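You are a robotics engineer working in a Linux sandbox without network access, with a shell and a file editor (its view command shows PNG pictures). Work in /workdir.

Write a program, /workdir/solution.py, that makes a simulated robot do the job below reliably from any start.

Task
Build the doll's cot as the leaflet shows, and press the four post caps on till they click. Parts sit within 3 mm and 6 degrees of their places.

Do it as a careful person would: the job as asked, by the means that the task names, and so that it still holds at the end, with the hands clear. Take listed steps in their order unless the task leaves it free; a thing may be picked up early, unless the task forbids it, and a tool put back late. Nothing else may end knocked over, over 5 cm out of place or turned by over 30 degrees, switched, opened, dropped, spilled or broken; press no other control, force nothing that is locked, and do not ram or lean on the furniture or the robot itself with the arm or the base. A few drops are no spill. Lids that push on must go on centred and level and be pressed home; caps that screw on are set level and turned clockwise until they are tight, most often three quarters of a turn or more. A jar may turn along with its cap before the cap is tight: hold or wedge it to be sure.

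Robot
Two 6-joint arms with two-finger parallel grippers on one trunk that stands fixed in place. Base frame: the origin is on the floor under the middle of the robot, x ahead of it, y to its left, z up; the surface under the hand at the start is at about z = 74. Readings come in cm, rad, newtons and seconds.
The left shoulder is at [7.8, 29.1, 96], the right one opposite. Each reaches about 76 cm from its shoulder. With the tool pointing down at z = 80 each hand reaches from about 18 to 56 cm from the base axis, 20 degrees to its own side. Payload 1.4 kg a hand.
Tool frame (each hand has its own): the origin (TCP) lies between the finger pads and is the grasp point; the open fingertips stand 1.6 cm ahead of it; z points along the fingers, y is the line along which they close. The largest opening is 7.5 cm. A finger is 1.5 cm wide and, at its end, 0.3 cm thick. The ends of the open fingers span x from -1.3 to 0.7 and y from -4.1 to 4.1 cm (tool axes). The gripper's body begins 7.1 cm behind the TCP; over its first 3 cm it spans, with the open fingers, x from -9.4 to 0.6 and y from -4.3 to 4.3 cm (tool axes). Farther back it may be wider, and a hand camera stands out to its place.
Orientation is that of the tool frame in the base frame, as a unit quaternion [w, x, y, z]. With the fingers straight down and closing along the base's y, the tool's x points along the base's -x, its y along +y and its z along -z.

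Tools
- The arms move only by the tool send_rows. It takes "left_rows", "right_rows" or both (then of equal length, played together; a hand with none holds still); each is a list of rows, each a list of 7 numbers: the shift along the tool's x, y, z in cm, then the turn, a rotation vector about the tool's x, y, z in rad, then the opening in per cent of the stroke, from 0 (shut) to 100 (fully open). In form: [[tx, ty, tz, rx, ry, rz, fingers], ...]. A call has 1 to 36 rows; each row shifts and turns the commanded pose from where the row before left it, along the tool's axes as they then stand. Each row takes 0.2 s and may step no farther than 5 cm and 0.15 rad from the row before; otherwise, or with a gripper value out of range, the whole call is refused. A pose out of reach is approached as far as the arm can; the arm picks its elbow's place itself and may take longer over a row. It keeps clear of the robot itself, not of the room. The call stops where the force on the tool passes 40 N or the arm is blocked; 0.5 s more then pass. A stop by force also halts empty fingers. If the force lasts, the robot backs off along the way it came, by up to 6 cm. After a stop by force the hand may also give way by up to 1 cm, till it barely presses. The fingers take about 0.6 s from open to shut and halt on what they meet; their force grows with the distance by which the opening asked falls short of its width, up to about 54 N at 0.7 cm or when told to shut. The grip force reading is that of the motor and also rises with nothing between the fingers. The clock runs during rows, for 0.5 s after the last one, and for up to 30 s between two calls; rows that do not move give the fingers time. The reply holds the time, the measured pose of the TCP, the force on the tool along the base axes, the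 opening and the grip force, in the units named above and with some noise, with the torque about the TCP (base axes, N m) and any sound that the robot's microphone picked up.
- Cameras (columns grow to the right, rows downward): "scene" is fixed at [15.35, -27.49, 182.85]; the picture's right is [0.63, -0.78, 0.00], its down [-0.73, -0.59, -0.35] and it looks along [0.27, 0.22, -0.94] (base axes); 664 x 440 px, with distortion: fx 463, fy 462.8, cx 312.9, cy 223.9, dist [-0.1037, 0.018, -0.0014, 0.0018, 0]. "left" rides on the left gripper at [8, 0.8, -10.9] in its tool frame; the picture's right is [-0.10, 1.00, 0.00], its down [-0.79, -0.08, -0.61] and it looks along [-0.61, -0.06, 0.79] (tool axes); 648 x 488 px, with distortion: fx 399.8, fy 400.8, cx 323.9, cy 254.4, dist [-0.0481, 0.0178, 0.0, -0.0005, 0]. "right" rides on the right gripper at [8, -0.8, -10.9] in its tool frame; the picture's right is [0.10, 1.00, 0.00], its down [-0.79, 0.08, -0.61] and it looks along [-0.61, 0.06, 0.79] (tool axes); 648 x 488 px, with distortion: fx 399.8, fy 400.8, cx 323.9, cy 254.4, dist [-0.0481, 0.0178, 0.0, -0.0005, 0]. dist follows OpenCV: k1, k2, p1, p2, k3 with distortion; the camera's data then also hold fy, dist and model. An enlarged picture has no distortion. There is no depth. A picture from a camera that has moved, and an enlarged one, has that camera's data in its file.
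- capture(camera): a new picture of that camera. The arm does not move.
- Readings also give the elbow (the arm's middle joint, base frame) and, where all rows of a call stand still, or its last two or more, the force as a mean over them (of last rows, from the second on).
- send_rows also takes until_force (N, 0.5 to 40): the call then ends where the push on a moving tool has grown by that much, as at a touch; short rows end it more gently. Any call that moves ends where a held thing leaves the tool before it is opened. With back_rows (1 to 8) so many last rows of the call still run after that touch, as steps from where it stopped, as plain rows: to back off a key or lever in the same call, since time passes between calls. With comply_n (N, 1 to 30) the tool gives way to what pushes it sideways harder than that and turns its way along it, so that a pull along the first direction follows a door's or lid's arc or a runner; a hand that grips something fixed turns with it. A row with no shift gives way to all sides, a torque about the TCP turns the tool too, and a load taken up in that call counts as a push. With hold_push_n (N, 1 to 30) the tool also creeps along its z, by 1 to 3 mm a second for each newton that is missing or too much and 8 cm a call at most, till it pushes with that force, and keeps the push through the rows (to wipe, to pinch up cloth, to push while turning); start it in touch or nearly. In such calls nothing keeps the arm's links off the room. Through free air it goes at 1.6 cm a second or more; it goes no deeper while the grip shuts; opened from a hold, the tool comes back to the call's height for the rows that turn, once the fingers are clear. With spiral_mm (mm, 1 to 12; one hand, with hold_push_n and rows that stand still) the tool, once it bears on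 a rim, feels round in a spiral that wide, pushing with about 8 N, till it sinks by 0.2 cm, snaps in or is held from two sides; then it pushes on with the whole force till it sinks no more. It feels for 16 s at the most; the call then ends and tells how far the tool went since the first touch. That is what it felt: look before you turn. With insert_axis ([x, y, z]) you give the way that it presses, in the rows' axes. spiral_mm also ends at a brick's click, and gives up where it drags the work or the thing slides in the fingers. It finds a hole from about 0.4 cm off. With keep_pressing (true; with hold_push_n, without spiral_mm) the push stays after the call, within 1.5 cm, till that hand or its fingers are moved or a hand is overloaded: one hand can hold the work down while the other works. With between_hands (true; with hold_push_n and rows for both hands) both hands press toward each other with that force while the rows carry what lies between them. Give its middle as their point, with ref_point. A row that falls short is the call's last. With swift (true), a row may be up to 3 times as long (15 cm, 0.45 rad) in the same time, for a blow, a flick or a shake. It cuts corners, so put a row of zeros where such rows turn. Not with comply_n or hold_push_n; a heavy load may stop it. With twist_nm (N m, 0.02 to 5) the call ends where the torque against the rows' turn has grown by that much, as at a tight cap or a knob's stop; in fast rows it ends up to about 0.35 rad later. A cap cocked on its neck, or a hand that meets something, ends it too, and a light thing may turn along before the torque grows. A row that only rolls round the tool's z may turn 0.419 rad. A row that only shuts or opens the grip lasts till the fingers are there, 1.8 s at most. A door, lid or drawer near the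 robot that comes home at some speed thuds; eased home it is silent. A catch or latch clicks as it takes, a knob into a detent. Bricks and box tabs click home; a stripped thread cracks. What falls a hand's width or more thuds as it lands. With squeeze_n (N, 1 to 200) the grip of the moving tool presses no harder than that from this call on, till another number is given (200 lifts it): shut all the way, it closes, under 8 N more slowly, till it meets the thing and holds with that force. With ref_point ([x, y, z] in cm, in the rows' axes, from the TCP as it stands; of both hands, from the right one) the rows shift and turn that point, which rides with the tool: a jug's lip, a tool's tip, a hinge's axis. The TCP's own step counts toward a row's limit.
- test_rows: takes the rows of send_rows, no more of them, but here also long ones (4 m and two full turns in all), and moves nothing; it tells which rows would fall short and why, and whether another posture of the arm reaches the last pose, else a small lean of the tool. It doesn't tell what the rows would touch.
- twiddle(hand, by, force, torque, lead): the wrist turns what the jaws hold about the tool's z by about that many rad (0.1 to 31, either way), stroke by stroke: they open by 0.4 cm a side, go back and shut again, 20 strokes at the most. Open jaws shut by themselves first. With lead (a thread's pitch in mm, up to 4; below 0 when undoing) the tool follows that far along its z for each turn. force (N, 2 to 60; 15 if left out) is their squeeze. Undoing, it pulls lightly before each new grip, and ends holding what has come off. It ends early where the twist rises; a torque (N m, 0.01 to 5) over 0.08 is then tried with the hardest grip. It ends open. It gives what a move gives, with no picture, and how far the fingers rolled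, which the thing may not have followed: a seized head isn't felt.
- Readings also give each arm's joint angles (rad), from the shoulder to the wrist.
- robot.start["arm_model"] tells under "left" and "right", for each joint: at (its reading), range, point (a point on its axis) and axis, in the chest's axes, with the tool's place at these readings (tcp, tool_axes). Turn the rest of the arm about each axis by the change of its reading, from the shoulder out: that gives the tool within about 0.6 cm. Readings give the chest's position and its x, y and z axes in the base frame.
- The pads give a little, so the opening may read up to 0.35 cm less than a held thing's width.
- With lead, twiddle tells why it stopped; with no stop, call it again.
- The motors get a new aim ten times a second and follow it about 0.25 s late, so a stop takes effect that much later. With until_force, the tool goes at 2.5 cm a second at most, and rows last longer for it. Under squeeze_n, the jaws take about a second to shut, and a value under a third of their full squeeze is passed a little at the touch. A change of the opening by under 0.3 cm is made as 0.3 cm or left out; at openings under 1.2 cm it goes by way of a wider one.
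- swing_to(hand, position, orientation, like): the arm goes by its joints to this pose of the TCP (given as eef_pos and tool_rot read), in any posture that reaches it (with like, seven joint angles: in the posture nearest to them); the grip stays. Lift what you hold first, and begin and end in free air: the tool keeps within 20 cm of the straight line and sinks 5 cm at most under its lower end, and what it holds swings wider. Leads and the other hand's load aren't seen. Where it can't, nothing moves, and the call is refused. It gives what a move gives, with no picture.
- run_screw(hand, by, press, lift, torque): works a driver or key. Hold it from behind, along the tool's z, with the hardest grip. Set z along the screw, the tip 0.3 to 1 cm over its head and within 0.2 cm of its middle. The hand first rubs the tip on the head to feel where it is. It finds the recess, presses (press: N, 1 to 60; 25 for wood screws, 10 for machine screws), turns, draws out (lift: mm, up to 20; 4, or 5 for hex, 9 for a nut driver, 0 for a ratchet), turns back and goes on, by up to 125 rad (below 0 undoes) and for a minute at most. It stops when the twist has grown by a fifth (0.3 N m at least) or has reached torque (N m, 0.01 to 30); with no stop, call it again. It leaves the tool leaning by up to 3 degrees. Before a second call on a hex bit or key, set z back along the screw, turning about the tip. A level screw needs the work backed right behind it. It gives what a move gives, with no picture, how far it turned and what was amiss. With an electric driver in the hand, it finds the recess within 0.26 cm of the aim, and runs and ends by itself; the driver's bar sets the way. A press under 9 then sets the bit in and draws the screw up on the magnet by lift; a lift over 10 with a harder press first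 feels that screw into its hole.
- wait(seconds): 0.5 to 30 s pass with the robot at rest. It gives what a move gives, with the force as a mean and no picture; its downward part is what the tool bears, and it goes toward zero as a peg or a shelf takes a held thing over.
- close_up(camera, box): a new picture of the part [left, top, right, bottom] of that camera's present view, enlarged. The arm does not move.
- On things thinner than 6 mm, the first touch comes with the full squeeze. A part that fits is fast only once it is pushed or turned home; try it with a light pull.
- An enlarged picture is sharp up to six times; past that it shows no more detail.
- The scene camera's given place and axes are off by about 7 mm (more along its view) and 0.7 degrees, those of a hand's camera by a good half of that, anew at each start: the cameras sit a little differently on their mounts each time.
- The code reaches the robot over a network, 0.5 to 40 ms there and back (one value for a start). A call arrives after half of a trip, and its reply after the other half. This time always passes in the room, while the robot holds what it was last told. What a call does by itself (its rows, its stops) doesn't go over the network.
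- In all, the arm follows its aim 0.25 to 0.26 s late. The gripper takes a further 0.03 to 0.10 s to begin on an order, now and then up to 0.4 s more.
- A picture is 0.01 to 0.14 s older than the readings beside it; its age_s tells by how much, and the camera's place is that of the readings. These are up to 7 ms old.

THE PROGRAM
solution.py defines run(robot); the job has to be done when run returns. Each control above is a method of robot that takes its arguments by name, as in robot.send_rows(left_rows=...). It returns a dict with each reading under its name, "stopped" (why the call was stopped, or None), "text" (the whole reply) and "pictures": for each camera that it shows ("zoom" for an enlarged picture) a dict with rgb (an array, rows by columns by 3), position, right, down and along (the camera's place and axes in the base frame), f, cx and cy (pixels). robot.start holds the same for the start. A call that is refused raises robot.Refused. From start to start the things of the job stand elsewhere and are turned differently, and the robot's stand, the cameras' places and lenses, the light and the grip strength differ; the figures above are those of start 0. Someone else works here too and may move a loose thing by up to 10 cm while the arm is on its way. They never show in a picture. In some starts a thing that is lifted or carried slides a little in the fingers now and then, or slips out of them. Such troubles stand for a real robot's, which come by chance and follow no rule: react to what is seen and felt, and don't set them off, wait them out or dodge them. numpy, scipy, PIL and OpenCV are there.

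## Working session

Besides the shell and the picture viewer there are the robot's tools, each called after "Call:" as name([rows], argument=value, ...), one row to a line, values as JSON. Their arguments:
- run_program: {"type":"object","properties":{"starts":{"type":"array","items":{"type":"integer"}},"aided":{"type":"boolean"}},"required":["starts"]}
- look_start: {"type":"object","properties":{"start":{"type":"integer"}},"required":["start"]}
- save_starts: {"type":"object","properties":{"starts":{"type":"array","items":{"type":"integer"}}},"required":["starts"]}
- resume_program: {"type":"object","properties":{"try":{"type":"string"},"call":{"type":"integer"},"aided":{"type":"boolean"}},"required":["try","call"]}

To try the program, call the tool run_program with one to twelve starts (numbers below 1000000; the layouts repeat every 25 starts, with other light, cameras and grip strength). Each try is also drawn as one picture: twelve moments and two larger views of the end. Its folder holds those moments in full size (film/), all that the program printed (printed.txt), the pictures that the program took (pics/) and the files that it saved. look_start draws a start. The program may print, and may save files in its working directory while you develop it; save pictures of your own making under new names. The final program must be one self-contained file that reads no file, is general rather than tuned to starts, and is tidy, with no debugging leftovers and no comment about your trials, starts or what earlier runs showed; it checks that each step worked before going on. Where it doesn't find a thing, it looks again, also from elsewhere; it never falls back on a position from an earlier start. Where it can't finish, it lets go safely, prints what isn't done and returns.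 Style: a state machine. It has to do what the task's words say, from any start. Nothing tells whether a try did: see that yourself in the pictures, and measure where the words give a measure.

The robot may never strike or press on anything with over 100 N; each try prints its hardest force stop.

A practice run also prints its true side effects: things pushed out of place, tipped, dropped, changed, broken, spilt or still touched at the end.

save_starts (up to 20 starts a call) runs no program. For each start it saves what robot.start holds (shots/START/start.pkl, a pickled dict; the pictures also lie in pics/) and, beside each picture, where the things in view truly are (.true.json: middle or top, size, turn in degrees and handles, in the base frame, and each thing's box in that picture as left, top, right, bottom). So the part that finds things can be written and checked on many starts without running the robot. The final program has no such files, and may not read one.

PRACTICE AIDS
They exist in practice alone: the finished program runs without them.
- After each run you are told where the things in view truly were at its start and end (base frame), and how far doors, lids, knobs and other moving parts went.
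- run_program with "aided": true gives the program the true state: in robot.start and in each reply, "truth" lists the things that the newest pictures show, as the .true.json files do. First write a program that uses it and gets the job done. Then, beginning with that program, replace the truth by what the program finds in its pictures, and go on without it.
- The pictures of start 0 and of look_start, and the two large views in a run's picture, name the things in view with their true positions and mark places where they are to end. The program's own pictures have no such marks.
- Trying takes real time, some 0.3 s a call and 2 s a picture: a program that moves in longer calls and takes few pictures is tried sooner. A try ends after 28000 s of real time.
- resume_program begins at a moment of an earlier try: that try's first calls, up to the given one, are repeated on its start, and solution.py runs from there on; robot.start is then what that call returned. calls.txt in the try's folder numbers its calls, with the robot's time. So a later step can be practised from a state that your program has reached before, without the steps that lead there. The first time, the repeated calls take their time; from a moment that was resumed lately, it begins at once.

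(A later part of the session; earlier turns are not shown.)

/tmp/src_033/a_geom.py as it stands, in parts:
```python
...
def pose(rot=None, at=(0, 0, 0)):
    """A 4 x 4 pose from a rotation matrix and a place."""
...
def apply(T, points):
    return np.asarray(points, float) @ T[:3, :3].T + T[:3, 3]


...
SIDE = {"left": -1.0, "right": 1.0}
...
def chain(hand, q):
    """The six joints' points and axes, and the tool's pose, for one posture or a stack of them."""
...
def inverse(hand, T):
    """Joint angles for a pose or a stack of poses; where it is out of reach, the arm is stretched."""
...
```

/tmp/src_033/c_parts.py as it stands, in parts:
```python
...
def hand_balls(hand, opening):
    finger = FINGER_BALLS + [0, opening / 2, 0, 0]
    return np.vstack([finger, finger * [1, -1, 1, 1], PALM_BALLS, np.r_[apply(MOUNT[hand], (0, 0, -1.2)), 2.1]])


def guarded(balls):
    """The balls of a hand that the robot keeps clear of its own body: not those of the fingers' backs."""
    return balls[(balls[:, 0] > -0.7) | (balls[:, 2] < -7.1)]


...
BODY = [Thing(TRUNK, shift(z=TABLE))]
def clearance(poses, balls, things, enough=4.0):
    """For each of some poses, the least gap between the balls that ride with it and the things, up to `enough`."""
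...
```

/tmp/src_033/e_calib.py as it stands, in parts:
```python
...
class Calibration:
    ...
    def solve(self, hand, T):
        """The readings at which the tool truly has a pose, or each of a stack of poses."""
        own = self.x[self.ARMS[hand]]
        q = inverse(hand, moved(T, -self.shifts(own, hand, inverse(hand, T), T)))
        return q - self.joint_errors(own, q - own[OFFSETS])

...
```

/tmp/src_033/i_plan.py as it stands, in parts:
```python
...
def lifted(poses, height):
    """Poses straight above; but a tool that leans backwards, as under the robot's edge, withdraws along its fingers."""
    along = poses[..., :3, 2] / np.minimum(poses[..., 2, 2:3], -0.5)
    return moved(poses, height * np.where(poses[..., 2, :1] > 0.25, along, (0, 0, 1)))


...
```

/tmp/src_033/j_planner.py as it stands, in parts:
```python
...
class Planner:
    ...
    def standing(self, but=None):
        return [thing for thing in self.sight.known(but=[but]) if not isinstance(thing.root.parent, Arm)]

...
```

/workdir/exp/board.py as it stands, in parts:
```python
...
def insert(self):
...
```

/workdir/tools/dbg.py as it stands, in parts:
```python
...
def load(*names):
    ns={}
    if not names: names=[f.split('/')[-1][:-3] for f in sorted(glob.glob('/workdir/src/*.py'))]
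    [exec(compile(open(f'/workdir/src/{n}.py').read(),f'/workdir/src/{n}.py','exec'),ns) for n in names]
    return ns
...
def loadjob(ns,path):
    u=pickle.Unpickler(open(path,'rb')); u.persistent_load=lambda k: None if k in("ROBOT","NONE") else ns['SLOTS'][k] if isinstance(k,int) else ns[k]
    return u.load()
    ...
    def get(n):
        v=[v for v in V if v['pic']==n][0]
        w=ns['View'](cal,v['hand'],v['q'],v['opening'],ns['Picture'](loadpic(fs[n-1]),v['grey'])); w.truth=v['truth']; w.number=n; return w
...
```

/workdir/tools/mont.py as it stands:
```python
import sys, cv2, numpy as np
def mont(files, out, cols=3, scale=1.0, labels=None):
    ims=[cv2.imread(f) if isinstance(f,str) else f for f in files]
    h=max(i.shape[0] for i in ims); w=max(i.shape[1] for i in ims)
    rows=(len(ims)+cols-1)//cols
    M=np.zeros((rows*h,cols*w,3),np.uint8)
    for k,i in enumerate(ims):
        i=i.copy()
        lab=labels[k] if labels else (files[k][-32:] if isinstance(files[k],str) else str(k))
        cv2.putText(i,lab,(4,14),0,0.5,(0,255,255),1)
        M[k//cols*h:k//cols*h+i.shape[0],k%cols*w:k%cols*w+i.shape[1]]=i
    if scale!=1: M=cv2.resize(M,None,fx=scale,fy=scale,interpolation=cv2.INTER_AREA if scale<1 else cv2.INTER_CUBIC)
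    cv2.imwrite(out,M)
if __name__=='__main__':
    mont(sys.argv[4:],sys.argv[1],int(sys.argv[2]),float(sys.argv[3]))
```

```bash
cd /workdir && sed -n 15,36p runs/033_start408/log.txt | cut -c1-420; echo ......; sed -n 648,665p runs/033_start408/log.txt | cut -c1-420;  echo ......; sed -n 726,760p runs/033_start408/log.txt | cut -c1-420; echo ....; sed -n 785,850p runs/033_start408/log.txt | cut -c1-420
```

```text
[33 p13 33s] frame in 13 left 734 0.91 0.89 0.87 x=1.0 [ 42.534 -10.634   1.425]
[35 p14 33s] frame in 14 left 626 0.88 0.84 0.78 x=0.9 [ 42.563 -10.658   1.425]
[37 p15 33s] frame in 15 left 712 0.93 0.91 0.83 x=1.0 [ 42.558 -10.66    1.425]
[40 p16 33s] frame in 16 right 841 0.90 0.87 0.82 x=1.4 [ 42.55  -10.672   1.424]
[43 p17 34s] frame in 17 right 742 0.91 0.87 0.82 x=0.9 [ 42.561 -10.629   1.426]
[45 p18 34s] frame in 18 right 704 0.89 0.83 0.83 x=1.3 [ 42.567 -10.648   1.425]
[47 p19 34s] frame in 19 right 690 0.98 0.98 0.92 x=0.8 [ 42.567 -10.645   1.425]
[48 p19 43s] == choose
[48 p19 68s] == approach right post cap [ 19. -30.] to [ 31. -47.  74.] pitch 0.30 at [0.2 0.2 2. ] cost 10.0
[51 p20 68s] frame in 20 right 50 0.92 0.86 0.91 x=1.9 [ 42.554 -10.667   1.424]
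[51 p20 68s]   loose post cap 20 n=44 1.00 1.00 1.00 x=0.2
[53 p21 68s] frame in 21 right None [ 42.554 -10.667   1.424]
[53 p21 68s]   loose post cap 21 n=55 1.00 1.00 1.00 x=0.2
[53 p21 68s] change [-0.106  0.288  0.219 -0.     0.     0.009]
[53 p21 68s] == grip
[57 p21 68s] STOPPED stopped in row 7 (right hand): the arm was blocked (forearm on something outside); the commanded pose is now the measured one
[58 p21 68s] TROUBLE the right arm stopped in row 7 (right hand): the arm was blocked (forearm on something outside); the commanded pose is now the measured one
[58 p21 68s] == recover
[61 p21 68s] == choose
[61 p21 68s] == approach right post cap [ 27. -27.] to [ 31. -47.  74.] pitch 0.00 at [0.  0.  1.9] cost 1.7
[65 p22 69s] frame in 22 right 432 0.97 0.95 0.86 x=0.7 [ 41.969 -10.941   1.475]
[65 p22 69s]   loose post cap 22 n=55 1.00 1.00 1.00 x=0.1
......
[972 p195 113s] frame in 195 right 519 0.95 0.90 0.72 x=1.3 [ 42.164 -11.013   1.479]
[972 p195 113s] placed 185 0.93 [ 0.001 -0.011  0.035  0.001  0.003  0.001] None 0.81 other 172 172 [-0.009 -0.142 -0.485  0.001  0.005  0.001]
[972 p195 113s] == go_on
[972 p195 113s] == choose
[972 p195 114s] == approach left post cap [ 22. -26.] to [11.9 -6.4 14.9] pitch 0.75 at [-0.1  0.5  1.8] cost 4.4
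[976 p196 114s] frame in 196 left 285 0.84 0.82 0.50 x=1.8 [ 42.159 -11.045   1.478]
[976 p196 114s]   loose post cap 196 n=68 1.00 1.00 1.00 x=0.3
[978 p197 114s] frame in 197 left None [ 42.159 -11.045   1.478]
[978 p197 114s]   loose post cap 197 n=71 0.96 0.94 0.89 x=0.4
[978 p197 114s] change [ 0.172 -0.598 -0.237  0.     0.    -0.   ]
[978 p197 114s] == grip
[981 p197 114s] TEXT ["left hand out of reach, approached as far as the arm can: row 4 (row 4: the arm would meet the robot's body; short by 0.4 cm and 0.0 rad)"]
[982 p197 114s] TROUBLE the left arm fell short
[982 p197 114s] == recover
[985 p197 114s] == choose
[985 p197 115s] == approach left post cap [ 22. -27.] to [11.9 -6.4 14.9] pitch 0.75 at [0.  0.5 1.8] cost 6.5
[989 p198 115s] frame in 198 left 403 0.98 0.96 0.93 x=1.3 [ 42.176 -11.046   1.478]
[989 p198 115s]   loose post cap 198 n=68 1.00 1.00 1.00 x=0.5
......
[1077 p212 118s] == approach left post cap [ 20. -16.] to [11.9  6.4 14.9] pitch 0.68 at [0.4 0.4 1.9] cost 4.7
[1081 p213 118s] frame in 213 left 408 0.97 0.96 0.86 x=2.2 [ 42.157 -10.972   1.479]
[1081 p213 118s]   loose post cap 213 n=68 1.00 1.00 1.00 x=0.3
[1083 p214 119s] frame in 214 left None [ 42.157 -10.972   1.479]
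[1083 p214 119s]   loose post cap 214 n=72 0.97 0.86 0.90 x=0.3
[1083 p214 119s] change [-0.295 -0.435 -0.053  0.    -0.     0.003]
[1083 p214 119s] == grip
[1084 p214 119s] TEXT ["left hand out of reach, approached as far as the arm can: row 2 (row 2: the arm would meet the robot's body; short by 0.7 cm and 0.0 rad)"]
[1085 p214 119s] TROUBLE the left arm fell short
[1085 p214 119s] == recover
[1087 p214 119s] == choose
[1087 p214 119s] == approach left post cap [ 20. -16.] to [11.9  6.4 14.9] pitch 0.60 at [0.4 0.2 1.9] cost 7.7
[1091 p215 119s] frame in 215 left 300 0.96 0.95 0.75 x=1.4 [ 42.163 -10.977   1.479]
[1091 p215 119s]   loose post cap 215 n=68 1.00 1.00 1.00 x=0.4
[1093 p216 120s] frame in 216 left None [ 42.163 -10.977   1.479]
[1093 p216 120s]   loose post cap 216 n=73 0.86 0.85 0.75 x=0.4
[1093 p216 120s] change [-0.123  0.057 -0.099 -0.    -0.    -0.008]
[1093 p216 120s] == grip
[1094 p216 120s] TEXT ["left hand out of reach, approached as far as the arm can: row 2 (row 2: the arm would meet the robot's body; short by 0.6 cm and 0.017 rad)"]
[1095 p216 120s] TROUBLE the left arm fell short
[1095 p216 120s] == recover
[1100 p216 120s] == choose
[1100 p216 121s] == approach right post cap [ 20. -16.] to [ 22. -14.  74.] pitch 0.30 at [ 0.2 -0.1  2. ] cost 3.5
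[1106 p217 121s] frame in 217 right 226 0.66 0.65 0.20 x=1.4 [ 42.161 -10.967   1.48 ]
[1106 p217 121s]   loose post cap 217 n=46 1.00 1.00 1.00 x=0.6
[1108 p218 122s] frame in 218 right None [ 42.161 -10.967   1.48 ]
[1108 p218 122s]   loose post cap 218 n=49 1.00 1.00 1.00 x=0.2
[1108 p218 122s] change [0.455 0.387 0.254 0.    0.    0.003]
[1108 p218 122s] == grip
[1111 p218 122s] descent [-1.696 -0.422 -0.844 -0.154  0.397  0.076]
[1111 p218 122s] TROUBLE the hand is held up over the post cap
[1111 p218 122s] == recover
[1117 p218 122s] == choose
[1117 p218 122s] == approach left post cap [29. -2.] to [11.9  6.4 14.9] pitch 0.45 at [0.1 0.3 1.9] cost 4.4
[1122 p219 123s] frame in 219 left 570 0.88 0.81 0.72 x=1.8 [ 42.156 -10.968   1.48 ]
....
[1158 p224 127s] == go_on
[1158 p224 127s] == choose
[1158 p224 127s] == approach left post cap [ 20. -16.] to [-11.9   6.4  14.9] pitch 0.75 at [0.3 0.5 1.8] cost 6.5
[1161 p225 127s] frame in 225 left 409 0.97 0.97 0.90 x=2.0 [ 42.143 -10.971   1.48 ]
[1161 p225 127s]   loose post cap 225 n=68 1.00 1.00 1.00 x=0.2
[1163 p226 127s] frame in 226 left None [ 42.143 -10.971   1.48 ]
[1163 p226 127s]   loose post cap 226 n=70 0.99 0.93 0.92 x=0.3
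[1163 p226 127s] change [-0.275 -0.472 -0.126 -0.    -0.    -0.   ]
[1163 p226 127s] == grip
[1164 p226 127s] TEXT ["left hand out of reach, approached as far as the arm can: row 1 (row 1: the arm would meet the robot's body; short by 1.0 cm and 0.017 rad)"]
[1165 p226 127s] TROUBLE the left arm fell short
[1165 p226 127s] == recover
[1167 p226 127s] == choose
[1167 p226 127s] == approach right post cap [ 20. -16.] to [-11.9   6.4  14.9] pitch 0.75 at [ 0.3 -0.5  1.8] cost 10.0
[1174 p227 128s] frame in 227 right 416 0.93 0.88 0.66 x=2.3 [ 42.144 -10.961   1.48 ]
[1174 p227 128s]   loose post cap 227 n=68 1.00 1.00 1.00 x=0.5
[1175 p227 128s] TEXT ["right hand out of reach, approached as far as the arm can: row 11 (row 11: the arm would meet the robot's body; short by 0.5 cm and 0.017 rad)"]
[1176 p227 128s] TROUBLE the right arm fell short
[1176 p227 128s] == recover
[1178 p227 128s] == choose
[1178 p227 128s] == approach right post cap [ 20. -16.] to [-11.9   6.4  14.9] pitch 0.68 at [ 0.3 -0.4  1.9] cost 9.8
[1182 p228 128s] frame in 228 right 394 0.97 0.92 0.88 x=0.9 [ 42.147 -10.962   1.48 ]
[1182 p228 128s]   loose post cap 228 n=68 1.00 1.00 1.00 x=0.1
[1183 p228 128s] TEXT ["right hand out of reach, approached as far as the arm can: row 12 (row 12: the arm would meet the robot's body; short by 0.8 cm and 0.017 rad)"]
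[1184 p228 128s] TROUBLE the right arm fell short
[1184 p228 128s] == recover
[1186 p228 128s] == choose
[1186 p228 128s] == approach right post cap [ 20. -16.] to [-11.9   6.4  14.9] pitch 0.68 at [ 0.3 -0.4  1.9] cost 12.6
[1190 p229 129s] frame in 229 right 416 0.97 0.93 0.94 x=0.8 [ 42.148 -10.962   1.48 ]
[1190 p229 129s]   loose post cap 229 n=68 1.00 1.00 1.00 x=0.0
[1191 p229 129s] TEXT ["right hand out of reach, approached as far as the arm can: row 12 (row 12: the arm would meet the robot's body; short by 0.9 cm and 0.017 rad)"]
[1192 p229 129s] TROUBLE the right arm fell short
[1192 p229 129s] == recover
[1194 p229 129s] == choose
[1194 p229 129s] == approach right post cap [ 20. -16.] to [25. -5. 74.] pitch 0.30 at [0.2 0.1 2. ] cost 5.3
[1198 p230 129s] frame in 230 right 232 0.91 0.89 0.55 x=1.3 [ 42.15  -10.962   1.481]
[1198 p230 129s]   loose post cap 230 n=55 1.00 1.00 1.00 x=0.1
[1200 p231 131s] frame in 231 right None [ 42.15  -10.962   1.481]
[1200 p231 131s]   loose post cap 231 n=55 1.00 1.00 1.00 x=0.2
[1200 p231 131s] change [ 0.082  0.031  0.161 -0.     0.     0.012]
[1200 p231 131s] == grip
[1204 p231 131s] descent [-1.194 -1.104 -1.432 -0.333  0.363  0.011]
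[1204 p231 131s] TROUBLE the hand is held up over the post cap
[1204 p231 131s] == recover
[1206 p231 131s] == choose
[1206 p231 131s] == approach right post cap [ 20. -16.] to [ 22. -11.  74.] pitch 0.60 at [ 0.2 -0.4  2. ] cost 5.7
[1210 p232 131s] frame in 232 right 230 0.72 0.71 0.22 x=0.8 [ 42.149 -10.968   1.481]
[1210 p232 131s]   loose post cap 232 n=44 1.00 1.00 1.00 x=0.1
[1212 p233 132s] frame in 233 right None [ 42.149 -10.968   1.481]
[1212 p233 132s]   loose post cap 233 n=50 1.00 1.00 1.00 x=0.2
[1212 p233 132s] change [ 0.059  0.037 -0.048  0.    -0.    -0.002]
[1212 p233 132s] == grip
[1215 p233 132s] descent [ 0.147  0.064 -0.022  0.025 -0.008  0.009]
[1218 p233 132s] grasp miss [ 0.118  0.137  0.045 -0.057 -0.022  0.043]
[1220 p233 132s] opening 2.17 2.3
[1221 p233 132s] == set_down
[1225 p234 132s]   held in 234 n=34 0.97 0.79 0.91 x=0.3 [ 0.015  0.017 -0.003 -0.     0.    -0.   ] ERR None
[1233 p235 132s] frame in 235 right 225 0.74 0.72 0.21 x=1.6 [ 42.152 -10.956   1.481]
[1233 p235 132s]   loose post cap 235 n=42 1.00 1.00 1.00 x=0.2
[1233 p235 132s] set down [-0.031  0.273  0.046 -0.     0.     0.003]
[1233 p235 132s] == choose
[1233 p235 132s] == approach right post cap [ 22. -11.] to [-11.9   6.4  14.9] pitch 0.00 at [0.  0.  1.9] cost 4.9
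[1236 p236 133s] frame in 236 right 345 0.70 0.62 0.31 x=0.3 [ 42.247 -11.136   1.472]
[1236 p236 133s]   loose post cap 236 n=60 1.00 1.00 1.00 x=0.1
[1238 p237 133s] frame in 237 right None [ 42.247 -11.136   1.472]
[1238 p237 133s]   loose post cap 237 n=68 0.97 0.91 0.89 x=0.2
```

```bash
cd /workdir && cat tools/devwrap.py; cat src/a_geom.py | sed -n 90,189p
```

```text
# ================================================================ development wrapper
import pickle, time, io, base64, traceback, sys
np.set_printoptions(precision=3, suppress=True, linewidth=200)
LOG = open("log.txt", "w")
CALLS = [0]
PICS = [0]
T0 = time.process_time()


def dbg(*a):
    print(f"[{CALLS[0]} p{PICS[0]} {time.process_time() - T0:.0f}s]", *a, file=LOG, flush=True)


class Spy:
    def __init__(s, robot):
        s.robot, s.start, s.Refused, s.truth, s.trace = robot, robot.start, robot.Refused, {}, []

    def __getattr__(s, name):
        def f(**k):
            CALLS[0] += 1
            r = getattr(s.robot, name)(**k)
            if r.get("pictures"):
                PICS[0] += 1
                s.last_truth = r.get("truth")
            if r.get("stopped"):
                dbg("STOPPED", r["stopped"])
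            t = r.get("text", "")
            if r.get("heard"):
                dbg("HEARD", r["heard"])
            if "sound" in t or "short" in t or "click" in t or "thud" in t:
                dbg("TEXT", [l for l in t.split("\n") if any(w in l for w in ("sound", "short", "click", "thud"))])
            return r
        return f


class Pk(pickle.Pickler):
    def persistent_id(s, o):
        if isinstance(o, Spy):
            return "ROBOT"
        if isinstance(o, Picture) and not s.pictures:
            return "NONE"
        if o is NO_FORCE:
            return "NO_FORCE"
        if isinstance(o, Slot):
            return SLOTS.index(o)
        if isinstance(o, (Kind, type)):
            for k, v in globals().items():
                if v is o and k not in ("Rotation", "ConvexHull", "ROBOT"):
                    return k


def dump(job, name, state, pictures=False):
    with open(name, "wb") as f:
        p = Pk(f); p.pictures = pictures; p.dump((job, state, CALLS[0]))


def undump(data, robot):
    u = pickle.Unpickler(io.BytesIO(data))
    u.persistent_load = lambda k: robot if k == "ROBOT" else None if k == "NONE" else SLOTS[k] if isinstance(k, int) else globals()[k]
    return u.load()


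_look = Sight.look
VIEWS = []
def look(self, arm):
    v = _look(self, arm)
    VIEWS.append(dict(pic=PICS[0], call=CALLS[0], hand=v.hand, q=v.q, opening=v.opening, grey=v.picture.grey, x=self.calibration.x.copy(), P=self.calibration.P.copy(), gripped=self.calibration.gripped, readings={k: v for k, v in self.link.readings.items() if k not in ('pictures', 'truth')}, poses=[None if t.root.place is None else t.pose for t in self.kit], truth=self.link.robot.last_truth))
    v.number = PICS[0]
    return v
Sight.look = look

_sf = Sight.sight_frame
def sight_frame(self, view, wide=False):
    f = _sf(self, view, wide)
    dbg("frame in", view.number, view.hand, f and f"{f.count} {f.share:.2f} {f.colour:.2f} {f.support:.2f} x={norm(f.x):.1f}", self.calibration.x[56:59])
    return f
Sight.sight_frame = sight_frame

def truth_error(sight, part):
    """estimated minus true centre of the part, in the frame's axes"""
    th = sight.link.robot.last_truth or []
    F = [t for t in th if t["name"] == "cot frame"]
    if not F:
        return None
    yaw = math.radians(F[0]["yaw"]); own = yaw_of(sight.frame.pose)
    T = flat(*F[0]["centre"][:2], 74, own + wrap(yaw - own, math.pi))
    mine = apply(inv(sight.frame.pose) @ part.pose, (0, 0, part.kind.height / 2))
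    best = min(th, key=lambda t: norm(apply(inv(T), t["centre"]) - mine) + 9 * (t is F[0]))
    return (mine - apply(inv(T), best["centre"])).round(2), best["tilt"]


def fs(f):
    return f and f"n={f.count} {f.share:.2f} {f.colour:.2f} {f.support:.2f} x={norm(f.x):.1f}"
_sh = Sight.sight_held
def sight_held(self, view, part):
    f = _sh(self, view, part)
    dbg("  held in", view.number, fs(f), self.calibration.x[59:], "ERR", truth_error(self, part))
    return f
Sight.sight_held = sight_held
_sl = Sight.sight_loose
def sight_loose(self, view, root, wide=True):
    f = _sl(self, view, root, wide)
    dbg("  loose", root.kind.name, view.number, fs(f))
    return f
Sight.sight_loose = sight_loose


def run(robot):
    spy = Spy(robot)
    if RESUME:
        job, state, CALLS[0] = undump(base64.b64decode(RESUME), spy)
        state = getattr(job, state)
    else:
        job = Job(spy)
        state = job.survey
    try:
        while state:
            p = getattr(job, "errand", None)
            dbg("==", state.__name__, *([p.arm.hand, p.thing.kind.name, p.thing.pose[:2, 3].round(), "to", p.target[:3, 3].round(1), f"pitch {math.acos(min(1, -p.grasp[2, 2])):.2f} at", p.grasp[:3, 3].round(1), f"cost {p.cost:.1f}"] if p and state.__name__ in ("approach", "hand_over", "carry") else []))
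            dump(job, f"state_{CALLS[0]:04d}_{state.__name__}.pk", state.__name__)
            if STOP(job, state) or time.time() - W0 > 3300:
                break
            state = job.step(state) if hasattr(job, "step") else state()
    except Exception:
        dbg(traceback.format_exc())
        print("EXC", traceback.format_exc()[-300:])
    dump(job, "state_end.pk", state and state.__name__)
    pickle.dump(VIEWS, open("views.pk", "wb"))
    dbg("end")
    END(job)


RESUME = None
STOP = lambda job, state: False
END = lambda job: None
W0 = time.time()


def moved(poses, by):
    """A pose or a stack of poses, shifted along the room's axes."""
    poses = np.array(poses)
    poses[..., :3, 3] += by
    return poses


def raised(poses, height):
    return moved(poses, (0, 0, height))


def between(A, B, share):
    """The pose that lies a share of the way from A to B."""
    T = A @ turn(*(share * rotvec(inv(A) @ B)))
    T[:3, 3] = A[:3, 3] + share * (B[:3, 3] - A[:3, 3])
    return T


DOWN = pose(np.diag([-1.0, 1.0, -1.0]))


def tool_pose(at, heading, pitch=0.0):
    """The tool with level jaws: its camera faces the heading, its fingers lean that way by pitch."""
    return flat(*at, heading) @ turn(y=-pitch) @ DOWN


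# ---------------------------------------------------------------- the arms' build

SIDE = {"left": -1.0, "right": 1.0}
UPPER_ARM, FOREARM, FOREARM_KINK = 26.4, math.hypot(24.5, 6.0), math.atan2(6.0, 24.5)
WRIST_DROP = 7.4
WRIST_IN_TOOL = np.array([-4.4, 0.0, -16.63])
JOINT_LOW = np.array([-1.5, -1.2, 0.25, -1.53, 0.45, -2.05])
JOINT_HIGH = np.array([2.0, 2.05, 2.75, 1.53, 2.69, 2.05])


def shoulder(hand):
    return np.array([6.0, -30.0 * SIDE[hand], 96.0])


def hinge(axis, angle, at=(0, 0, 0)):
    """A step followed by a turn about one of the three axes, for one angle or a stack of them."""
    T = np.tile(shift(*at), (*np.shape(angle), 1, 1))
    i, j = (axis + 1) % 3, (axis + 2) % 3
    T[..., i, i] = T[..., j, j] = np.cos(angle)
    T[..., j, i], T[..., i, j] = np.sin(angle), -np.sin(angle)
    return T


def chain(hand, q):
    """The six joints' points and axes, and the tool's pose, for one posture or a stack of them."""
    s, q, right_angle = SIDE[hand], np.moveaxis(np.asarray(q, float), -1, 0), math.pi / 2
    T, points, axes = np.eye(4), [], []
    for axis, sign, angle, step in ((2, s, q[0], shoulder(hand)), (1, 1, q[1], (2, 0, 0)),
                                    (1, 1, q[2] - right_angle, (0, 0, UPPER_ARM)),
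                                    (1, 1, q[3] - right_angle, (24.5, 0, 6)),
                                    (0, -s, q[4] - right_angle, (0, 0, -WRIST_DROP)), (2, -s, q[5], (0, 0, 0))):
        T = T @ hinge(axis, sign * angle, step)
        points.append(T[..., :3, 3])
        axes.append(sign * T[..., :3, axis])
    return np.stack(points, -2), np.stack(axes, -2), T @ (DOWN @ shift(*-WRIST_IN_TOOL))


def forward(hand, q):
    return chain(hand, q)[2]


def jacobian(hand, q, point):
    """The shift of a point that rides with the tool, and the tool's turn, for each joint's turn."""
    points, axes, _ = chain(hand, q)
    return np.vstack([np.cross(axes, point - points).T, axes.T])


def inverse(hand, T):
    """Joint angles for a pose or a stack of poses; where it is out of reach, the arm is stretched."""
    s = SIDE[hand]
    R = T[..., :3, :3]
    w = T[..., :3, 3] + R @ WRIST_IN_TOOL - shoulder(hand)
    az = np.arctan2(w[..., 1], w[..., 0])
    c, n = np.cos(az)[..., None], np.sin(az)[..., None]
    M = R * [-1, 1, -1]
    m0, m1 = c * M[..., 0, :] + n * M[..., 1, :], c * M[..., 1, :] - n * M[..., 0, :]
    lean = np.arctan2(m0[..., 2], M[..., 2, 2])
    sway = -np.arcsin(np.clip(m1[..., 2], -1, 1))
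    roll = np.arctan2(m1[..., 0], m1[..., 1])
    dx = np.hypot(w[..., 0], w[..., 1]) - 2 + WRIST_DROP * np.sin(lean)
    dz = w[..., 2] + WRIST_DROP * np.cos(lean)
    span = np.hypot(dx, dz)
    bend = np.arccos(np.clip((span ** 2 - UPPER_ARM ** 2 - FOREARM ** 2) / (2 * UPPER_ARM * FOREARM), -1, 1))
    q1 = np.arctan2(dx, dz) - np.arctan2(FOREARM * np.sin(bend), UPPER_ARM + FOREARM * np.cos(bend))
    q2 = bend + FOREARM_KINK
    return np.stack([s * az, q1, q2, lean + math.pi - q1 - q2, math.pi / 2 - s * sway, -s * roll], -1)


def room(q):
    """How far a posture is from the arm's limits, in about cm."""
    span = np.sqrt(UPPER_ARM ** 2 + FOREARM ** 2 + 2 * UPPER_ARM * FOREARM * np.cos(q[..., 2] - FOREARM_KINK))
    return np.minimum(15 * np.minimum(q - JOINT_LOW, JOINT_HIGH - q).min(-1), UPPER_ARM + FOREARM - span)
```

```bash
cd /workdir && head -c 1500 runs/033_start408/calls.txt; echo; sed -n 55,60p runs/033_start408/calls.txt | cut -c1-600; cat > /tmp/a.py <<'E'
import sys; sys.path.insert(0,'tools')
from dbg import *
ns=load(); ns['dbg']=lambda *a:None
globals().update({k:v for k,v in ns.items() if not k.startswith('__')})
d='runs/033_start408'
for n in (53,978,1083,1093,1108,1163,1200,1212):
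    job,st,_=loadjob(ns,f'{d}/state_{n:04d}_grip.pk')
    e=job.errand; arm=e.arm; goal=e.thing.pose@e.grasp
    print(n,arm.hand,'cap',e.thing.pose[:3,3].round(1),'z axis',goal[:3,2].round(2),'x axis',goal[:3,0].round(2),'y',goal[:3,1].round(2))
    balls=hand_balls(arm.hand,arm.opening)
    for h in (0,0.7,2,4):
        T=lifted(goal,h)
        g=[clearance(T,balls[i:i+1],BODY)[0] for i in range(len(balls))]; i=int(np.argmin(g))
        o=job.planner.standing(e.thing); g2=[clearance(T,balls[i:i+1],o)[0] for i in range(len(balls))]; j=int(np.argmin(g2))
        q=arm.solve(T); pts=chain(arm.hand,q)[0]
        print('  h',h,'body all %.2f'%g[i],balls[i].round(1),apply(T,balls[i,:3]).round(1),'guarded %.2f'%clearance(T,guarded(balls),BODY)[0],'| things %.2f'%g2[j],balls[j].round(1),'| elbow',pts[2].round(0),'w1',pts[3].round(0),'w2',pts[4].round(0))
E
python3 /tmp/a.py
```

```text
1 0.8 s swing_to
2 4.3 s send_rows
3 5.0 s swing_to
4 9.4 s send_rows
5 14.2 s send_rows
6 14.2 s capture
7 16.3 s send_rows
8 16.3 s capture
9 18.5 s send_rows
10 18.5 s capture
11 20.7 s send_rows
12 20.7 s capture
13 22.9 s send_rows
14 22.9 s capture
15 24.4 s send_rows
16 29.4 s send_rows
17 29.4 s capture
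18 31.6 s send_rows
19 31.6 s capture
20 33.7 s send_rows
21 33.7 s capture
22 35.9 s send_rows
23 35.9 s capture
24 38.1 s send_rows
25 38.1 s capture
26 40.2 s send_rows
27 40.2 s capture
28 42.2 s send_rows
29 78.5 s send_rows
30 78.5 s capture
31 86.4 s send_rows
32 88.1 s send_rows
33 88.2 s capture
34 92.6 s send_rows
35 92.6 s capture
36 98.1 s send_rows
37 98.2 s capture
38 103.2 s send_rows
39 108.8 s send_rows
40 108.8 s capture
41 116.7 s send_rows
42 117.7 s send_rows
43 117.7 s capture
44 121.4 s send_rows
45 121.4 s capture
46 125.3 s send_rows
47 125.3 s capture
48 130.8 s send_rows
49 161.9 s send_rows
50 166.9 s send_rows
51 166.9 s capture
52 169.8 s send_rows
53 169.8 s capture
54 171.2 s send_rows
55 172.1 s send_rows
56 173.1 s send_rows
57 175.0 s send_rows
58 175.7 s swing_to
59 176.8 s send_rows
60 177.9 s send_rows
61 179.5 s send_rows
62 183.6 s send_rows
63 184.5 s send_rows
64 189.9 s send_rows
65 189.9 s capture
66 193.2 s send_rows
67 193.2 s capture
68 194.7 s send_rows
69 196.4 s send_rows
70 197.3 s send_rows
71 198.2 s send_rows
72 199.2 s send_rows
73 200.3 s send_rows
74 201.4 s send_rows
75 203.2 s send_rows
76 205.9 s send_rows
77 
55 172.1 s send_rows
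56 173.1 s send_rows
57 175.0 s send_rows
58 175.7 s swing_to
59 176.8 s send_rows
60 177.9 s send_rows
53 right cap [ 19.3 -29.4  74.2] z axis [-0.21 -0.21 -0.96] x axis [-0.67 -0.68  0.3 ] y [-0.72  0.7  -0.  ]
  h 0 body all 0.14 [  8.7  -0.9 -11.8   2.1] [ 16.8 -33.3  90. ] guarded 0.14 | things 1.11 [-4.5 -3.1 -3.6  0.8] | elbow [ 17. -26. 120.] w1 [ 27. -22.  98.] w2 [ 26. -23.  90.]
  h 0.7 body all 0.24 [  8.7  -0.9 -11.8   2.1] [ 16.9 -33.1  90.7] guarded 0.24 | things 1.63 [-3.8 -2.9 -2.8  0.6] | elbow [ 17. -26. 121.] w1 [ 28. -22.  98.] w2 [ 26. -22.  91.]
  h 2 body all 0.44 [  8.7  -0.9 -11.8   2.1] [ 17.2 -32.8  92. ] guarded 0.44 | things 2.61 [-3.3 -2.7 -2.1  0.5] | elbow [ 16. -26. 121.] w1 [ 28. -21. 100.] w2 [ 26. -22.  92.]
  h 4 body all 0.76 [  8.7  -0.9 -11.8   2.1] [ 17.6 -32.4  94. ] guarded 0.76 | things 2.26 [-8.6 -3.6 -7.8  0.8] | elbow [ 14. -27. 122.] w1 [ 28. -21. 102.] w2 [ 27. -22.  94.]
978 left cap [ 21.7 -26.7  73.8] z axis [-0.17 -0.66 -0.73] x axis [ 0.19  0.71 -0.68] y [ 0.97 -0.26 -0.  ]
  h 0 body all 1.13 [-3.8 -3.1 -3.6  0.8] [ 18.9 -25.7  80.8] guarded 1.64 | things 4.00 [0.5 2.2 1.5 0.1] | elbow [ 15.   6. 109.] w1 [ 23. -15.  97.] w2 [ 24. -19.  91.]
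  h 0.7 body all 1.30 [-3.  -3.1 -3.6  0.8] [ 19.  -25.2  81. ] guarded 1.64 | things 4.00 [0.5 2.2 1.5 0.1] | elbow [ 15.   7. 109.] w1 [ 23. -15.  98.] w2 [ 24. -19.  92.]
  h 2 body all 1.65 [-1.6 -3.1 -3.6  0.8] [ 19.3 -24.1  81.3] guarded 1.72 | things 4.00 [0.5 2.2 1.5 0.1] | elbow [ 15.   7. 109.] w1 [ 23. -15.  99.] w2 [ 24. -19.  93.]
  h 4 body all 1.92 [-5.6 -3.5 -4.7  1. ] [ 18.3 -26.1  86.9] guarded 2.20 | things 4.00 [0.5 2.2 1.5 0.1] | elbow [ 15.   7. 110.] w1 [ 23. -15. 101.] w2 [ 24. -19.  95.]
1083 left cap [ 19.9 -16.   74. ] z axis [-0.43 -0.46 -0.78] x axis [ 0.53  0.57 -0.63] y [ 0.73 -0.68 -0.  ]
  h 0 body all -0.58 [-8.3 -3.5 -6.2  1. ] [ 15.9 -15.2  85.9] guarded 0.70 | things 2.23 [  8.7   0.9 -11.8   2.1] | elbow [ 16.  10. 113.] w1 [25. -9. 99.] w2 [ 25. -11.  92.]
  h 0.7 body all -0.28 [-7.4 -3.5 -5.8  1. ] [ 16.2 -14.9  85.7] guarded 1.10 | things 2.64 [  8.7   0.9 -11.8   2.1] | elbow [ 15.  10. 113.] w1 [25. -9. 99.] w2 [ 25. -11.  92.]
  h 2 body all -0.01 [-6.5 -3.5 -5.3  1. ] [ 16.5 -14.6  86.1] guarded 1.05 | things 3.14 [  8.7   0.9 -11.8   2.1] | elbow [ 15.  11. 114.] w1 [ 25.  -9. 101.] w2 [ 25. -11.  94.]
  h 4 body all 0.39 [-1.4 -2.3  0.5  0.2] [ 17.6 -15.1  80.3] guarded 0.52 | things 3.22 [  8.7   0.9 -11.8   2.1] | elbow [ 15.  11. 115.] w1 [ 25.  -9. 103.] w2 [ 25. -11.  96.]
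1093 left cap [ 19.7 -16.   73.9] z axis [-0.48 -0.3  -0.83] x axis [ 0.7   0.43 -0.56] y [ 0.53 -0.85  0.  ]
  h 0 body all -1.05 [-8.3 -3.5 -6.2  1. ] [ 15.4 -14.6  85.6] guarded 0.28 | things 0.79 [  8.7   0.9 -11.8   2.1] | elbow [ 16.   8. 111.] w1 [ 25. -12.  99.] w2 [ 25. -13.  92.]
  h 0.7 body all -0.71 [-8.3 -3.5 -6.2  1. ] [ 15.4 -14.6  86.3] guarded 0.81 | things 1.04 [  8.7   0.9 -11.8   2.1] | elbow [ 16.   8. 111.] w1 [ 25. -12. 100.] w2 [ 25. -13.  93.]
  h 2 body all -0.22 [-6.5 -3.5 -5.3  1. ] [ 16.3 -14.   85.8] guarded 1.38 | things 1.04 [  8.7   0.9 -11.8   2.1] | elbow [ 16.   9. 111.] w1 [ 25. -12. 101.] w2 [ 25. -13.  94.]
  h 4 body all 0.39 [-5.6 -3.5 -4.7  1. ] [ 16.6 -13.8  86.8] guarded 0.70 | things 1.04 [  8.7   0.9 -11.8   2.1] | elbow [ 15.   9. 112.] w1 [ 25. -12. 103.] w2 [ 25. -13.  96.]
1108 right cap [ 20.2 -15.6  74.2] z axis [-0.26  0.14 -0.96] x axis [-0.84  0.45  0.3 ] y [ 0.47  0.88 -0.  ]
  h 0 body all 1.91 [  8.7  -0.9 -11.8   2.1] [ 15.7 -14.2  90. ] guarded 1.91 | things 1.35 [ -4.4   0.  -18.    4.5] | elbow [ 18. -24. 120.] w1 [ 29. -19.  98.] w2 [ 28. -20.  91.]
  h 0.7 body all 2.31 [ 0.1 -2.7 -2.1  0.5] [ 19.8 -18.4  78.8] guarded 2.31 | things 1.59 [ -4.4   0.  -18.    4.5] | elbow [ 17. -25. 120.] w1 [ 29. -19.  99.] w2 [ 28. -20.  91.]
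  h 2 body all 2.44 [ 0.3 -2.3 -0.   0.3] [ 19.6 -17.9  78.2] guarded 2.44 | things 1.70 [-7.9  1.  -9.6  1.6] | elbow [ 17. -25. 121.] w1 [ 30. -20. 100.] w2 [ 29. -20.  93.]
  h 4 body all 2.54 [ 0.5 -2.2  1.5  0.1] [ 19.7 -17.8  78.8] guarded 2.54 | things 1.09 [-7.9  1.  -9.6  1.6] | elbow [ 15. -26. 121.] w1 [ 30. -20. 102.] w2 [ 29. -20.  95.]
1163 left cap [ 19.9 -16.1  74. ] z axis [-0.32 -0.6  -0.73] x axis [ 0.34  0.65 -0.68] y [ 0.88 -0.47 -0.  ]
  h 0 body all -0.43 [-3.8 -2.9 -2.8  0.6] [ 17.2 -15.1  80.5] guarded 0.74 | things 4.00 [0.5 2.2 1.5 0.1] | elbow [ 15.  11. 115.] w1 [23. -6. 98.] w2 [24. -9. 91.]
  h 0.7 body all -0.22 [-3.3 -2.7 -2.1  0.5] [ 17.3 -15.2  80.3] guarded 0.66 | things 4.00 [0.5 2.2 1.5 0.1] | elbow [ 15.  12. 115.] w1 [23. -6. 98.] w2 [24. -9. 92.]
  h 2 body all 0.05 [-6.5 -3.5 -5.3  1. ] [ 16.5 -14.9  86.2] guarded 0.66 | things 4.00 [0.5 2.2 1.5 0.1] | elbow [ 15.  12. 115.] w1 [ 23.  -6. 100.] w2 [24. -9. 93.]
  h 4 body all 0.29 [-1.4 -2.3  0.5  0.2] [ 17.5 -15.7  80.4] guarded 0.41 | things 4.00 [0.5 2.2 1.5 0.1] | elbow [ 14.  13. 116.] w1 [ 23.  -6. 102.] w2 [24. -9. 95.]
1200 right cap [ 20.2 -15.6  74.2] z axis [-0.25 -0.16 -0.96] x axis [-0.81 -0.51  0.3 ] y [-0.53  0.85 -0.  ]
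  h 0 body all 2.02 [-0.   2.8 -2.8  0.6] [ 19.6 -12.7  78.7] guarded 2.02 | things 2.39 [ -4.4   0.  -18.    4.5] | elbow [ 18. -19. 118.] w1 [29. -9. 98.] w2 [ 28. -10.  91.]
  h 0.7 body all 2.15 [ 0.1  2.7 -2.1  0.5] [ 19.7 -12.8  78.8] guarded 2.15 | things 2.58 [ -4.4   0.  -18.    4.5] | elbow [ 18. -19. 118.] w1 [29. -9. 98.] w2 [ 28. -10.  91.]
  h 2 body all 2.32 [ 0.3  2.4 -0.5  0.3] [ 19.6 -13.2  78.7] guarded 2.32 | things 2.36 [-8.6 -3.6 -7.8  0.8] | elbow [ 17. -20. 119.] w1 [ 30.  -9. 100.] w2 [ 28. -10.  93.]
  h 4 body all 2.43 [0.5 2.2 1.5 0.1] [ 19.6 -13.5  78.8] guarded 2.43 | things 1.86 [-8.6 -3.6 -7.8  0.8] | elbow [ 17. -20. 119.] w1 [ 30.  -8. 102.] w2 [ 29. -10.  95.]
1212 right cap [ 20.3 -15.6  74.1] z axis [-0.3   0.48 -0.83] x axis [-0.44  0.7   0.56] y [ 0.85  0.53 -0.  ]
  h 0 body all 1.34 [-0.1 -3.  -3.6  0.8] [ 19.1 -19.4  78.9] guarded 1.34 | things 2.68 [ -4.4   0.  -18.    4.5] | elbow [ 22. -28. 119.] w1 [ 29. -27.  94.] w2 [ 27. -27.  87.]
  h 0.7 body all 1.59 [-0.  -2.8 -2.8  0.6] [ 19.2 -19.3  79. ] guarded 1.59 | things 2.75 [ -4.4   0.  -18.    4.5] | elbow [ 21. -28. 119.] w1 [ 29. -27.  95.] w2 [ 27. -27.  88.]
  h 2 body all 2.00 [ 0.3 -2.4 -0.5  0.3] [ 19.3 -18.5  78.6] guarded 2.00 | things 2.75 [-8.6  3.6 -7.8  0.8] | elbow [ 20. -29. 120.] w1 [ 30. -28.  96.] w2 [ 28. -28.  89.]
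  h 4 body all 2.36 [ 0.5 -2.2  1.5  0.1] [ 19.5 -18.4  79.1] guarded 2.36 | things 2.66 [-8.3  3.5 -6.2  1. ] | elbow [ 18. -30. 120.] w1 [ 31. -29.  98.] w2 [ 28. -29.  91.]
```

```bash
cd /workdir && ls runs/033_start408/film | head -20; python3 -c "
import cv2,glob
f=sorted(glob.glob('runs/033_start408/film/*'))
print([cv2.imread(x).shape for x in f if x.endswith('png')][:14])"
```

```text
00_0s.png
01_42s.png
02_162s.png
03_232s.png
04_321s.png
05_443s.png
06_674s.png
07_921s.png
08_1137s.png
09_1326s.png
10_1632s.png
11_1824s.png
[(400, 640, 3), (400, 640, 3), (400, 640, 3), (400, 640, 3), (400, 640, 3), (400, 640, 3), (400, 640, 3), (400, 640, 3), (400, 640, 3), (400, 640, 3), (400, 640, 3), (400, 640, 3)]
```

View /workdir/runs/033_start408/film.png

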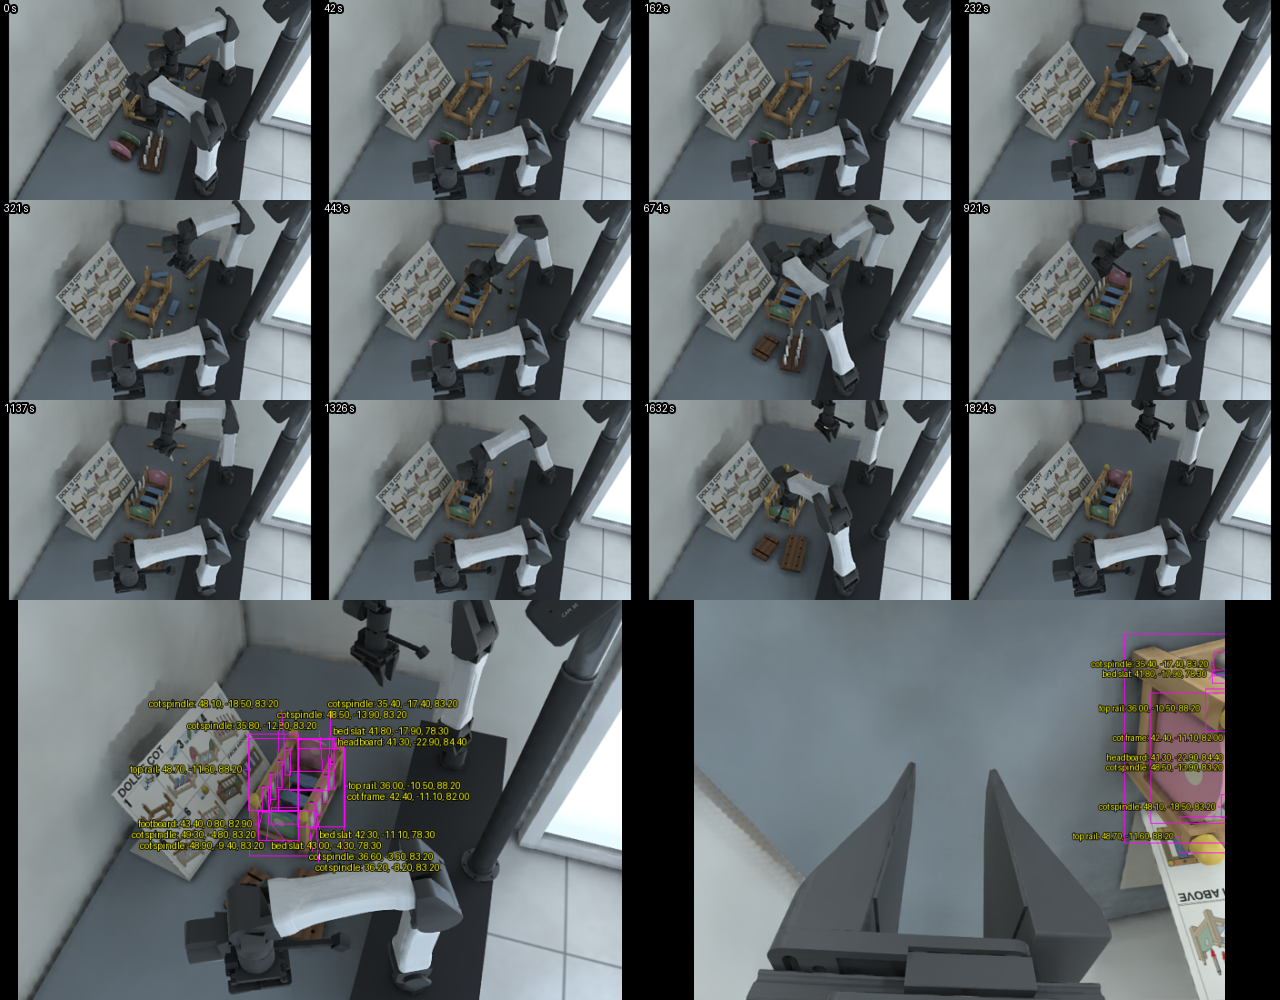

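```bash
cd /workdir && cat > /tmp/a.py <<'E'
import sys; sys.path.insert(0,'tools')
from dbg import *
ns=load(); ns['dbg']=lambda *a:None
globals().update({k:v for k,v in ns.items() if not k.startswith('__')})
ims=[]
for s in (0,3,7):
    st=pickle.load(open(f'shots/{s}/start.pkl','rb'))
    p=st['pictures']['scene']; rgb=np.asarray(p['rgb']); k=3
    im=cv2.resize(np.clip(rgb[:,:,::-1].astype(float)*1.7,0,255).astype(np.uint8),None,fx=k,fy=k,interpolation=cv2.INTER_CUBIC)
    R=np.array([p['right'],p['down'],p['along']]); K=np.array([[p['f'],0,p['cx']],[0,p.get('fy',p['f']),p['cy']],[0,0,1]])
    def proj(X):
        c=(np.atleast_2d(X)-p['position'])@R.T
        return cv2.projectPoints(c,np.zeros(3),np.zeros(3),K,np.array(p['dist'],float))[0][:,0]*k+k/2-.5,c[:,2]
    for hand in SIDE:
        w,x,y,z=st[hand+'_tool_rot']; q=inverse(hand,pose(Rotation.from_quat([x,y,z,w]).as_matrix(),st[hand+'_eef_pos']))
        pts,axes,T=chain(hand,q)
        out=-SIDE[hand]*axes[4]
        for d in (0,2,4,6,8,10):
            px,dep=proj(pts[4]+d*out); cv2.circle(im,tuple(px[0].astype(int)),2,(0,0,255),-1)
        px,dep=proj(pts[4]+5*out); cv2.circle(im,tuple(px[0].astype(int)),int(k*p['f']*3.2/dep[0]),(0,255,0),1)
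        px,_=proj(pts[3]); cv2.circle(im,tuple(px[0].astype(int)),3,(255,0,0),-1)
        c=proj(pts[4])[0][0].astype(int); 
        pad=cv2.copyMakeBorder(im,200,200,200,200,0); ims.append(pad[c[1]+200-200:c[1]+400,c[0]:c[0]+400].copy())
cv2.imwrite('/tmp/m.png',np.vstack([np.hstack(ims[0::2]),np.hstack(ims[1::2])]))
E
python3 /tmp/a.py
```

```text
(no output)
```

View /tmp/m.png

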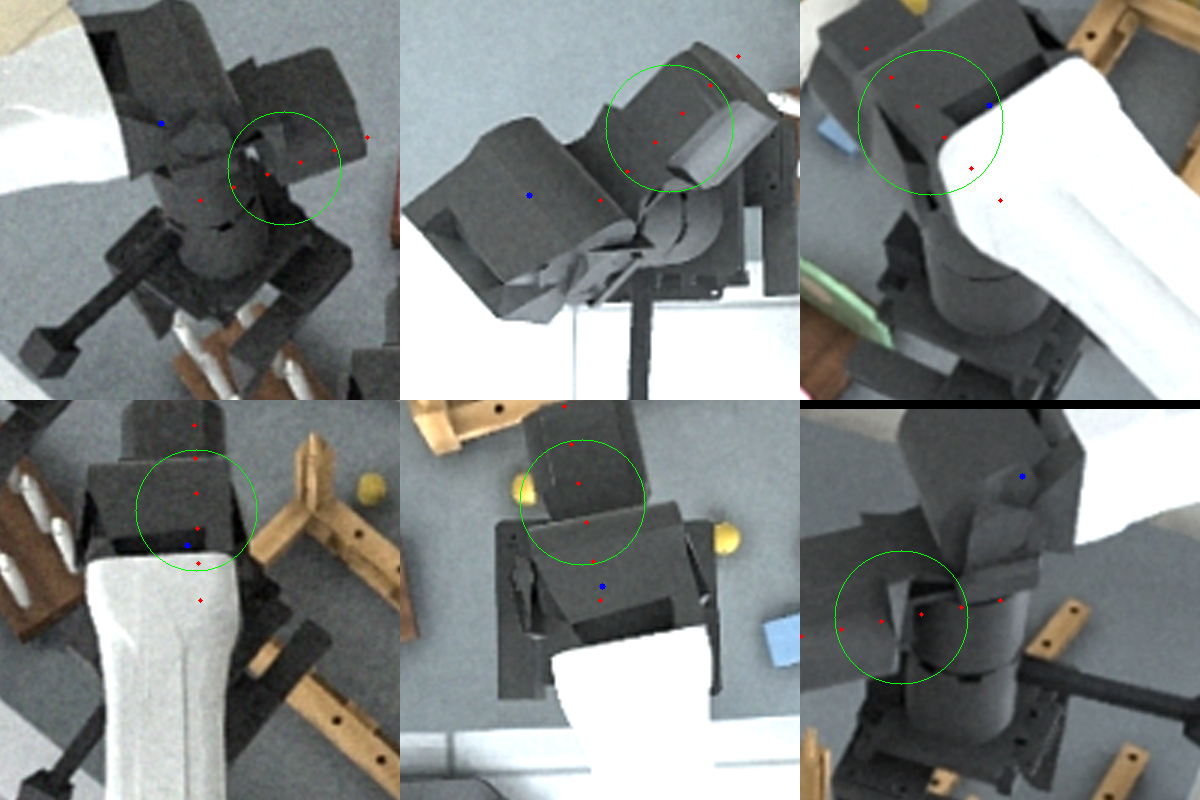

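```bash
cd /workdir && ls exp; grep -l test_rows exp/* | head; cat tools/build.py; for f in $(grep -l test_rows exp/* | tail -1); do cat $f; done
```

```text
all.py
board.py
cap.py
near.py
prep.py
selfmap.py
survey.py
exp/board.py
exp/near.py
exp/selfmap.py
"""build.py [final] | [extra.py ...] [resume=path]"""
import sys,glob,base64
s=''.join(open(f).read() for f in sorted(glob.glob('/workdir/src/*.py')))
a=sys.argv[1:]
if a==['final']: s=''.join(l for l in s.splitlines(True) if not l.lstrip().startswith('dbg('))
else:
    s+=open('/workdir/tools/devwrap.py').read()
    for x in a:
        if x.startswith('resume='): s+=f"\nRESUME={base64.b64encode(open(x[7:],'rb').read())!r}\n"
        else: s+='\n'+open(x).read()
open('/workdir/solution.py','w').write(s)
compile(s,'solution.py','exec')
import re
def survey(self):
    for arm in self.arms.values():
        arm.find_aim(); self.rest(arm); arm.set_opening(0.6 if arm.hand == "left" else 2.4)
    R = self.link.robot
    def rows(arm, poses):
        last, out = forward(arm.hand, arm.aim), []
        for T in poses:
            out.append([*map(float, to_vec(inv(last) @ T)), arm.grip]); last = T
        return out
    def short(t):
        return "ok" if "every row" in t else re.findall(r"row \d+: [^;]*; short by [\d.]+ cm", t)
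    L, A = self.arms["left"], self.arms["right"]
    for x in (30, 38):
      for p1, p2 in ((.45,.45),(.6,.6),(.7,.7),(.8,.8),(.9,.9),(1.05,1.05),(1.2,1.2),(1.2,.3),(1.2,.6),(1.05,.45)):
        l = [tool_pose((x, d, 96), -math.pi / 2, p1) for d in (16, 4, 4)]
        r = [tool_pose((x, -d, 96), math.pi / 2, p2) for d in (16, 16, -4)]
        t = R.test_rows(left_rows=rows(L, l), right_rows=rows(A, r))["text"]
        dbg("MEET", x, p1, p2, short(t))
    for az in (-1.0, -0.7, -0.5, -0.3, -0.1, 0.1, 0.4, 0.8):
        for hand in ("right", "left"):
            arm = self.arms[hand]
            qs = [np.array([az, q2, 2.1, 1.0 - q2 - 0.3, math.pi / 2, 0]) for q2 in (0, -0.1, -0.2, -0.3, -0.4, -0.5, -0.6, -0.7, -0.8)]
            t = R.test_rows(**{hand + "_rows": rows(arm, [forward(hand, q) for q in qs])})["text"]
            dbg("ELBOW", hand, az, short(t)[:2])
    for hand in ("right", "left"):
        arm = self.arms[hand]
        for y in (-25, -15, -5, 5):
            for z in (78, 90, 100, 110):
                for pitch in (0, 0.6):
                    y1 = y * SIDE[hand]
                    ps = [tool_pose((x, y1, z), azimuth(hand, (22, y1)), pitch) for x in (34, 10)]
                    t = R.test_rows(**{hand + "_rows": rows(arm, ps)})["text"]
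                    dbg("TRUNK", hand, y1, z, pitch, short(t)[:1])
    return None
Job.survey = survey
```

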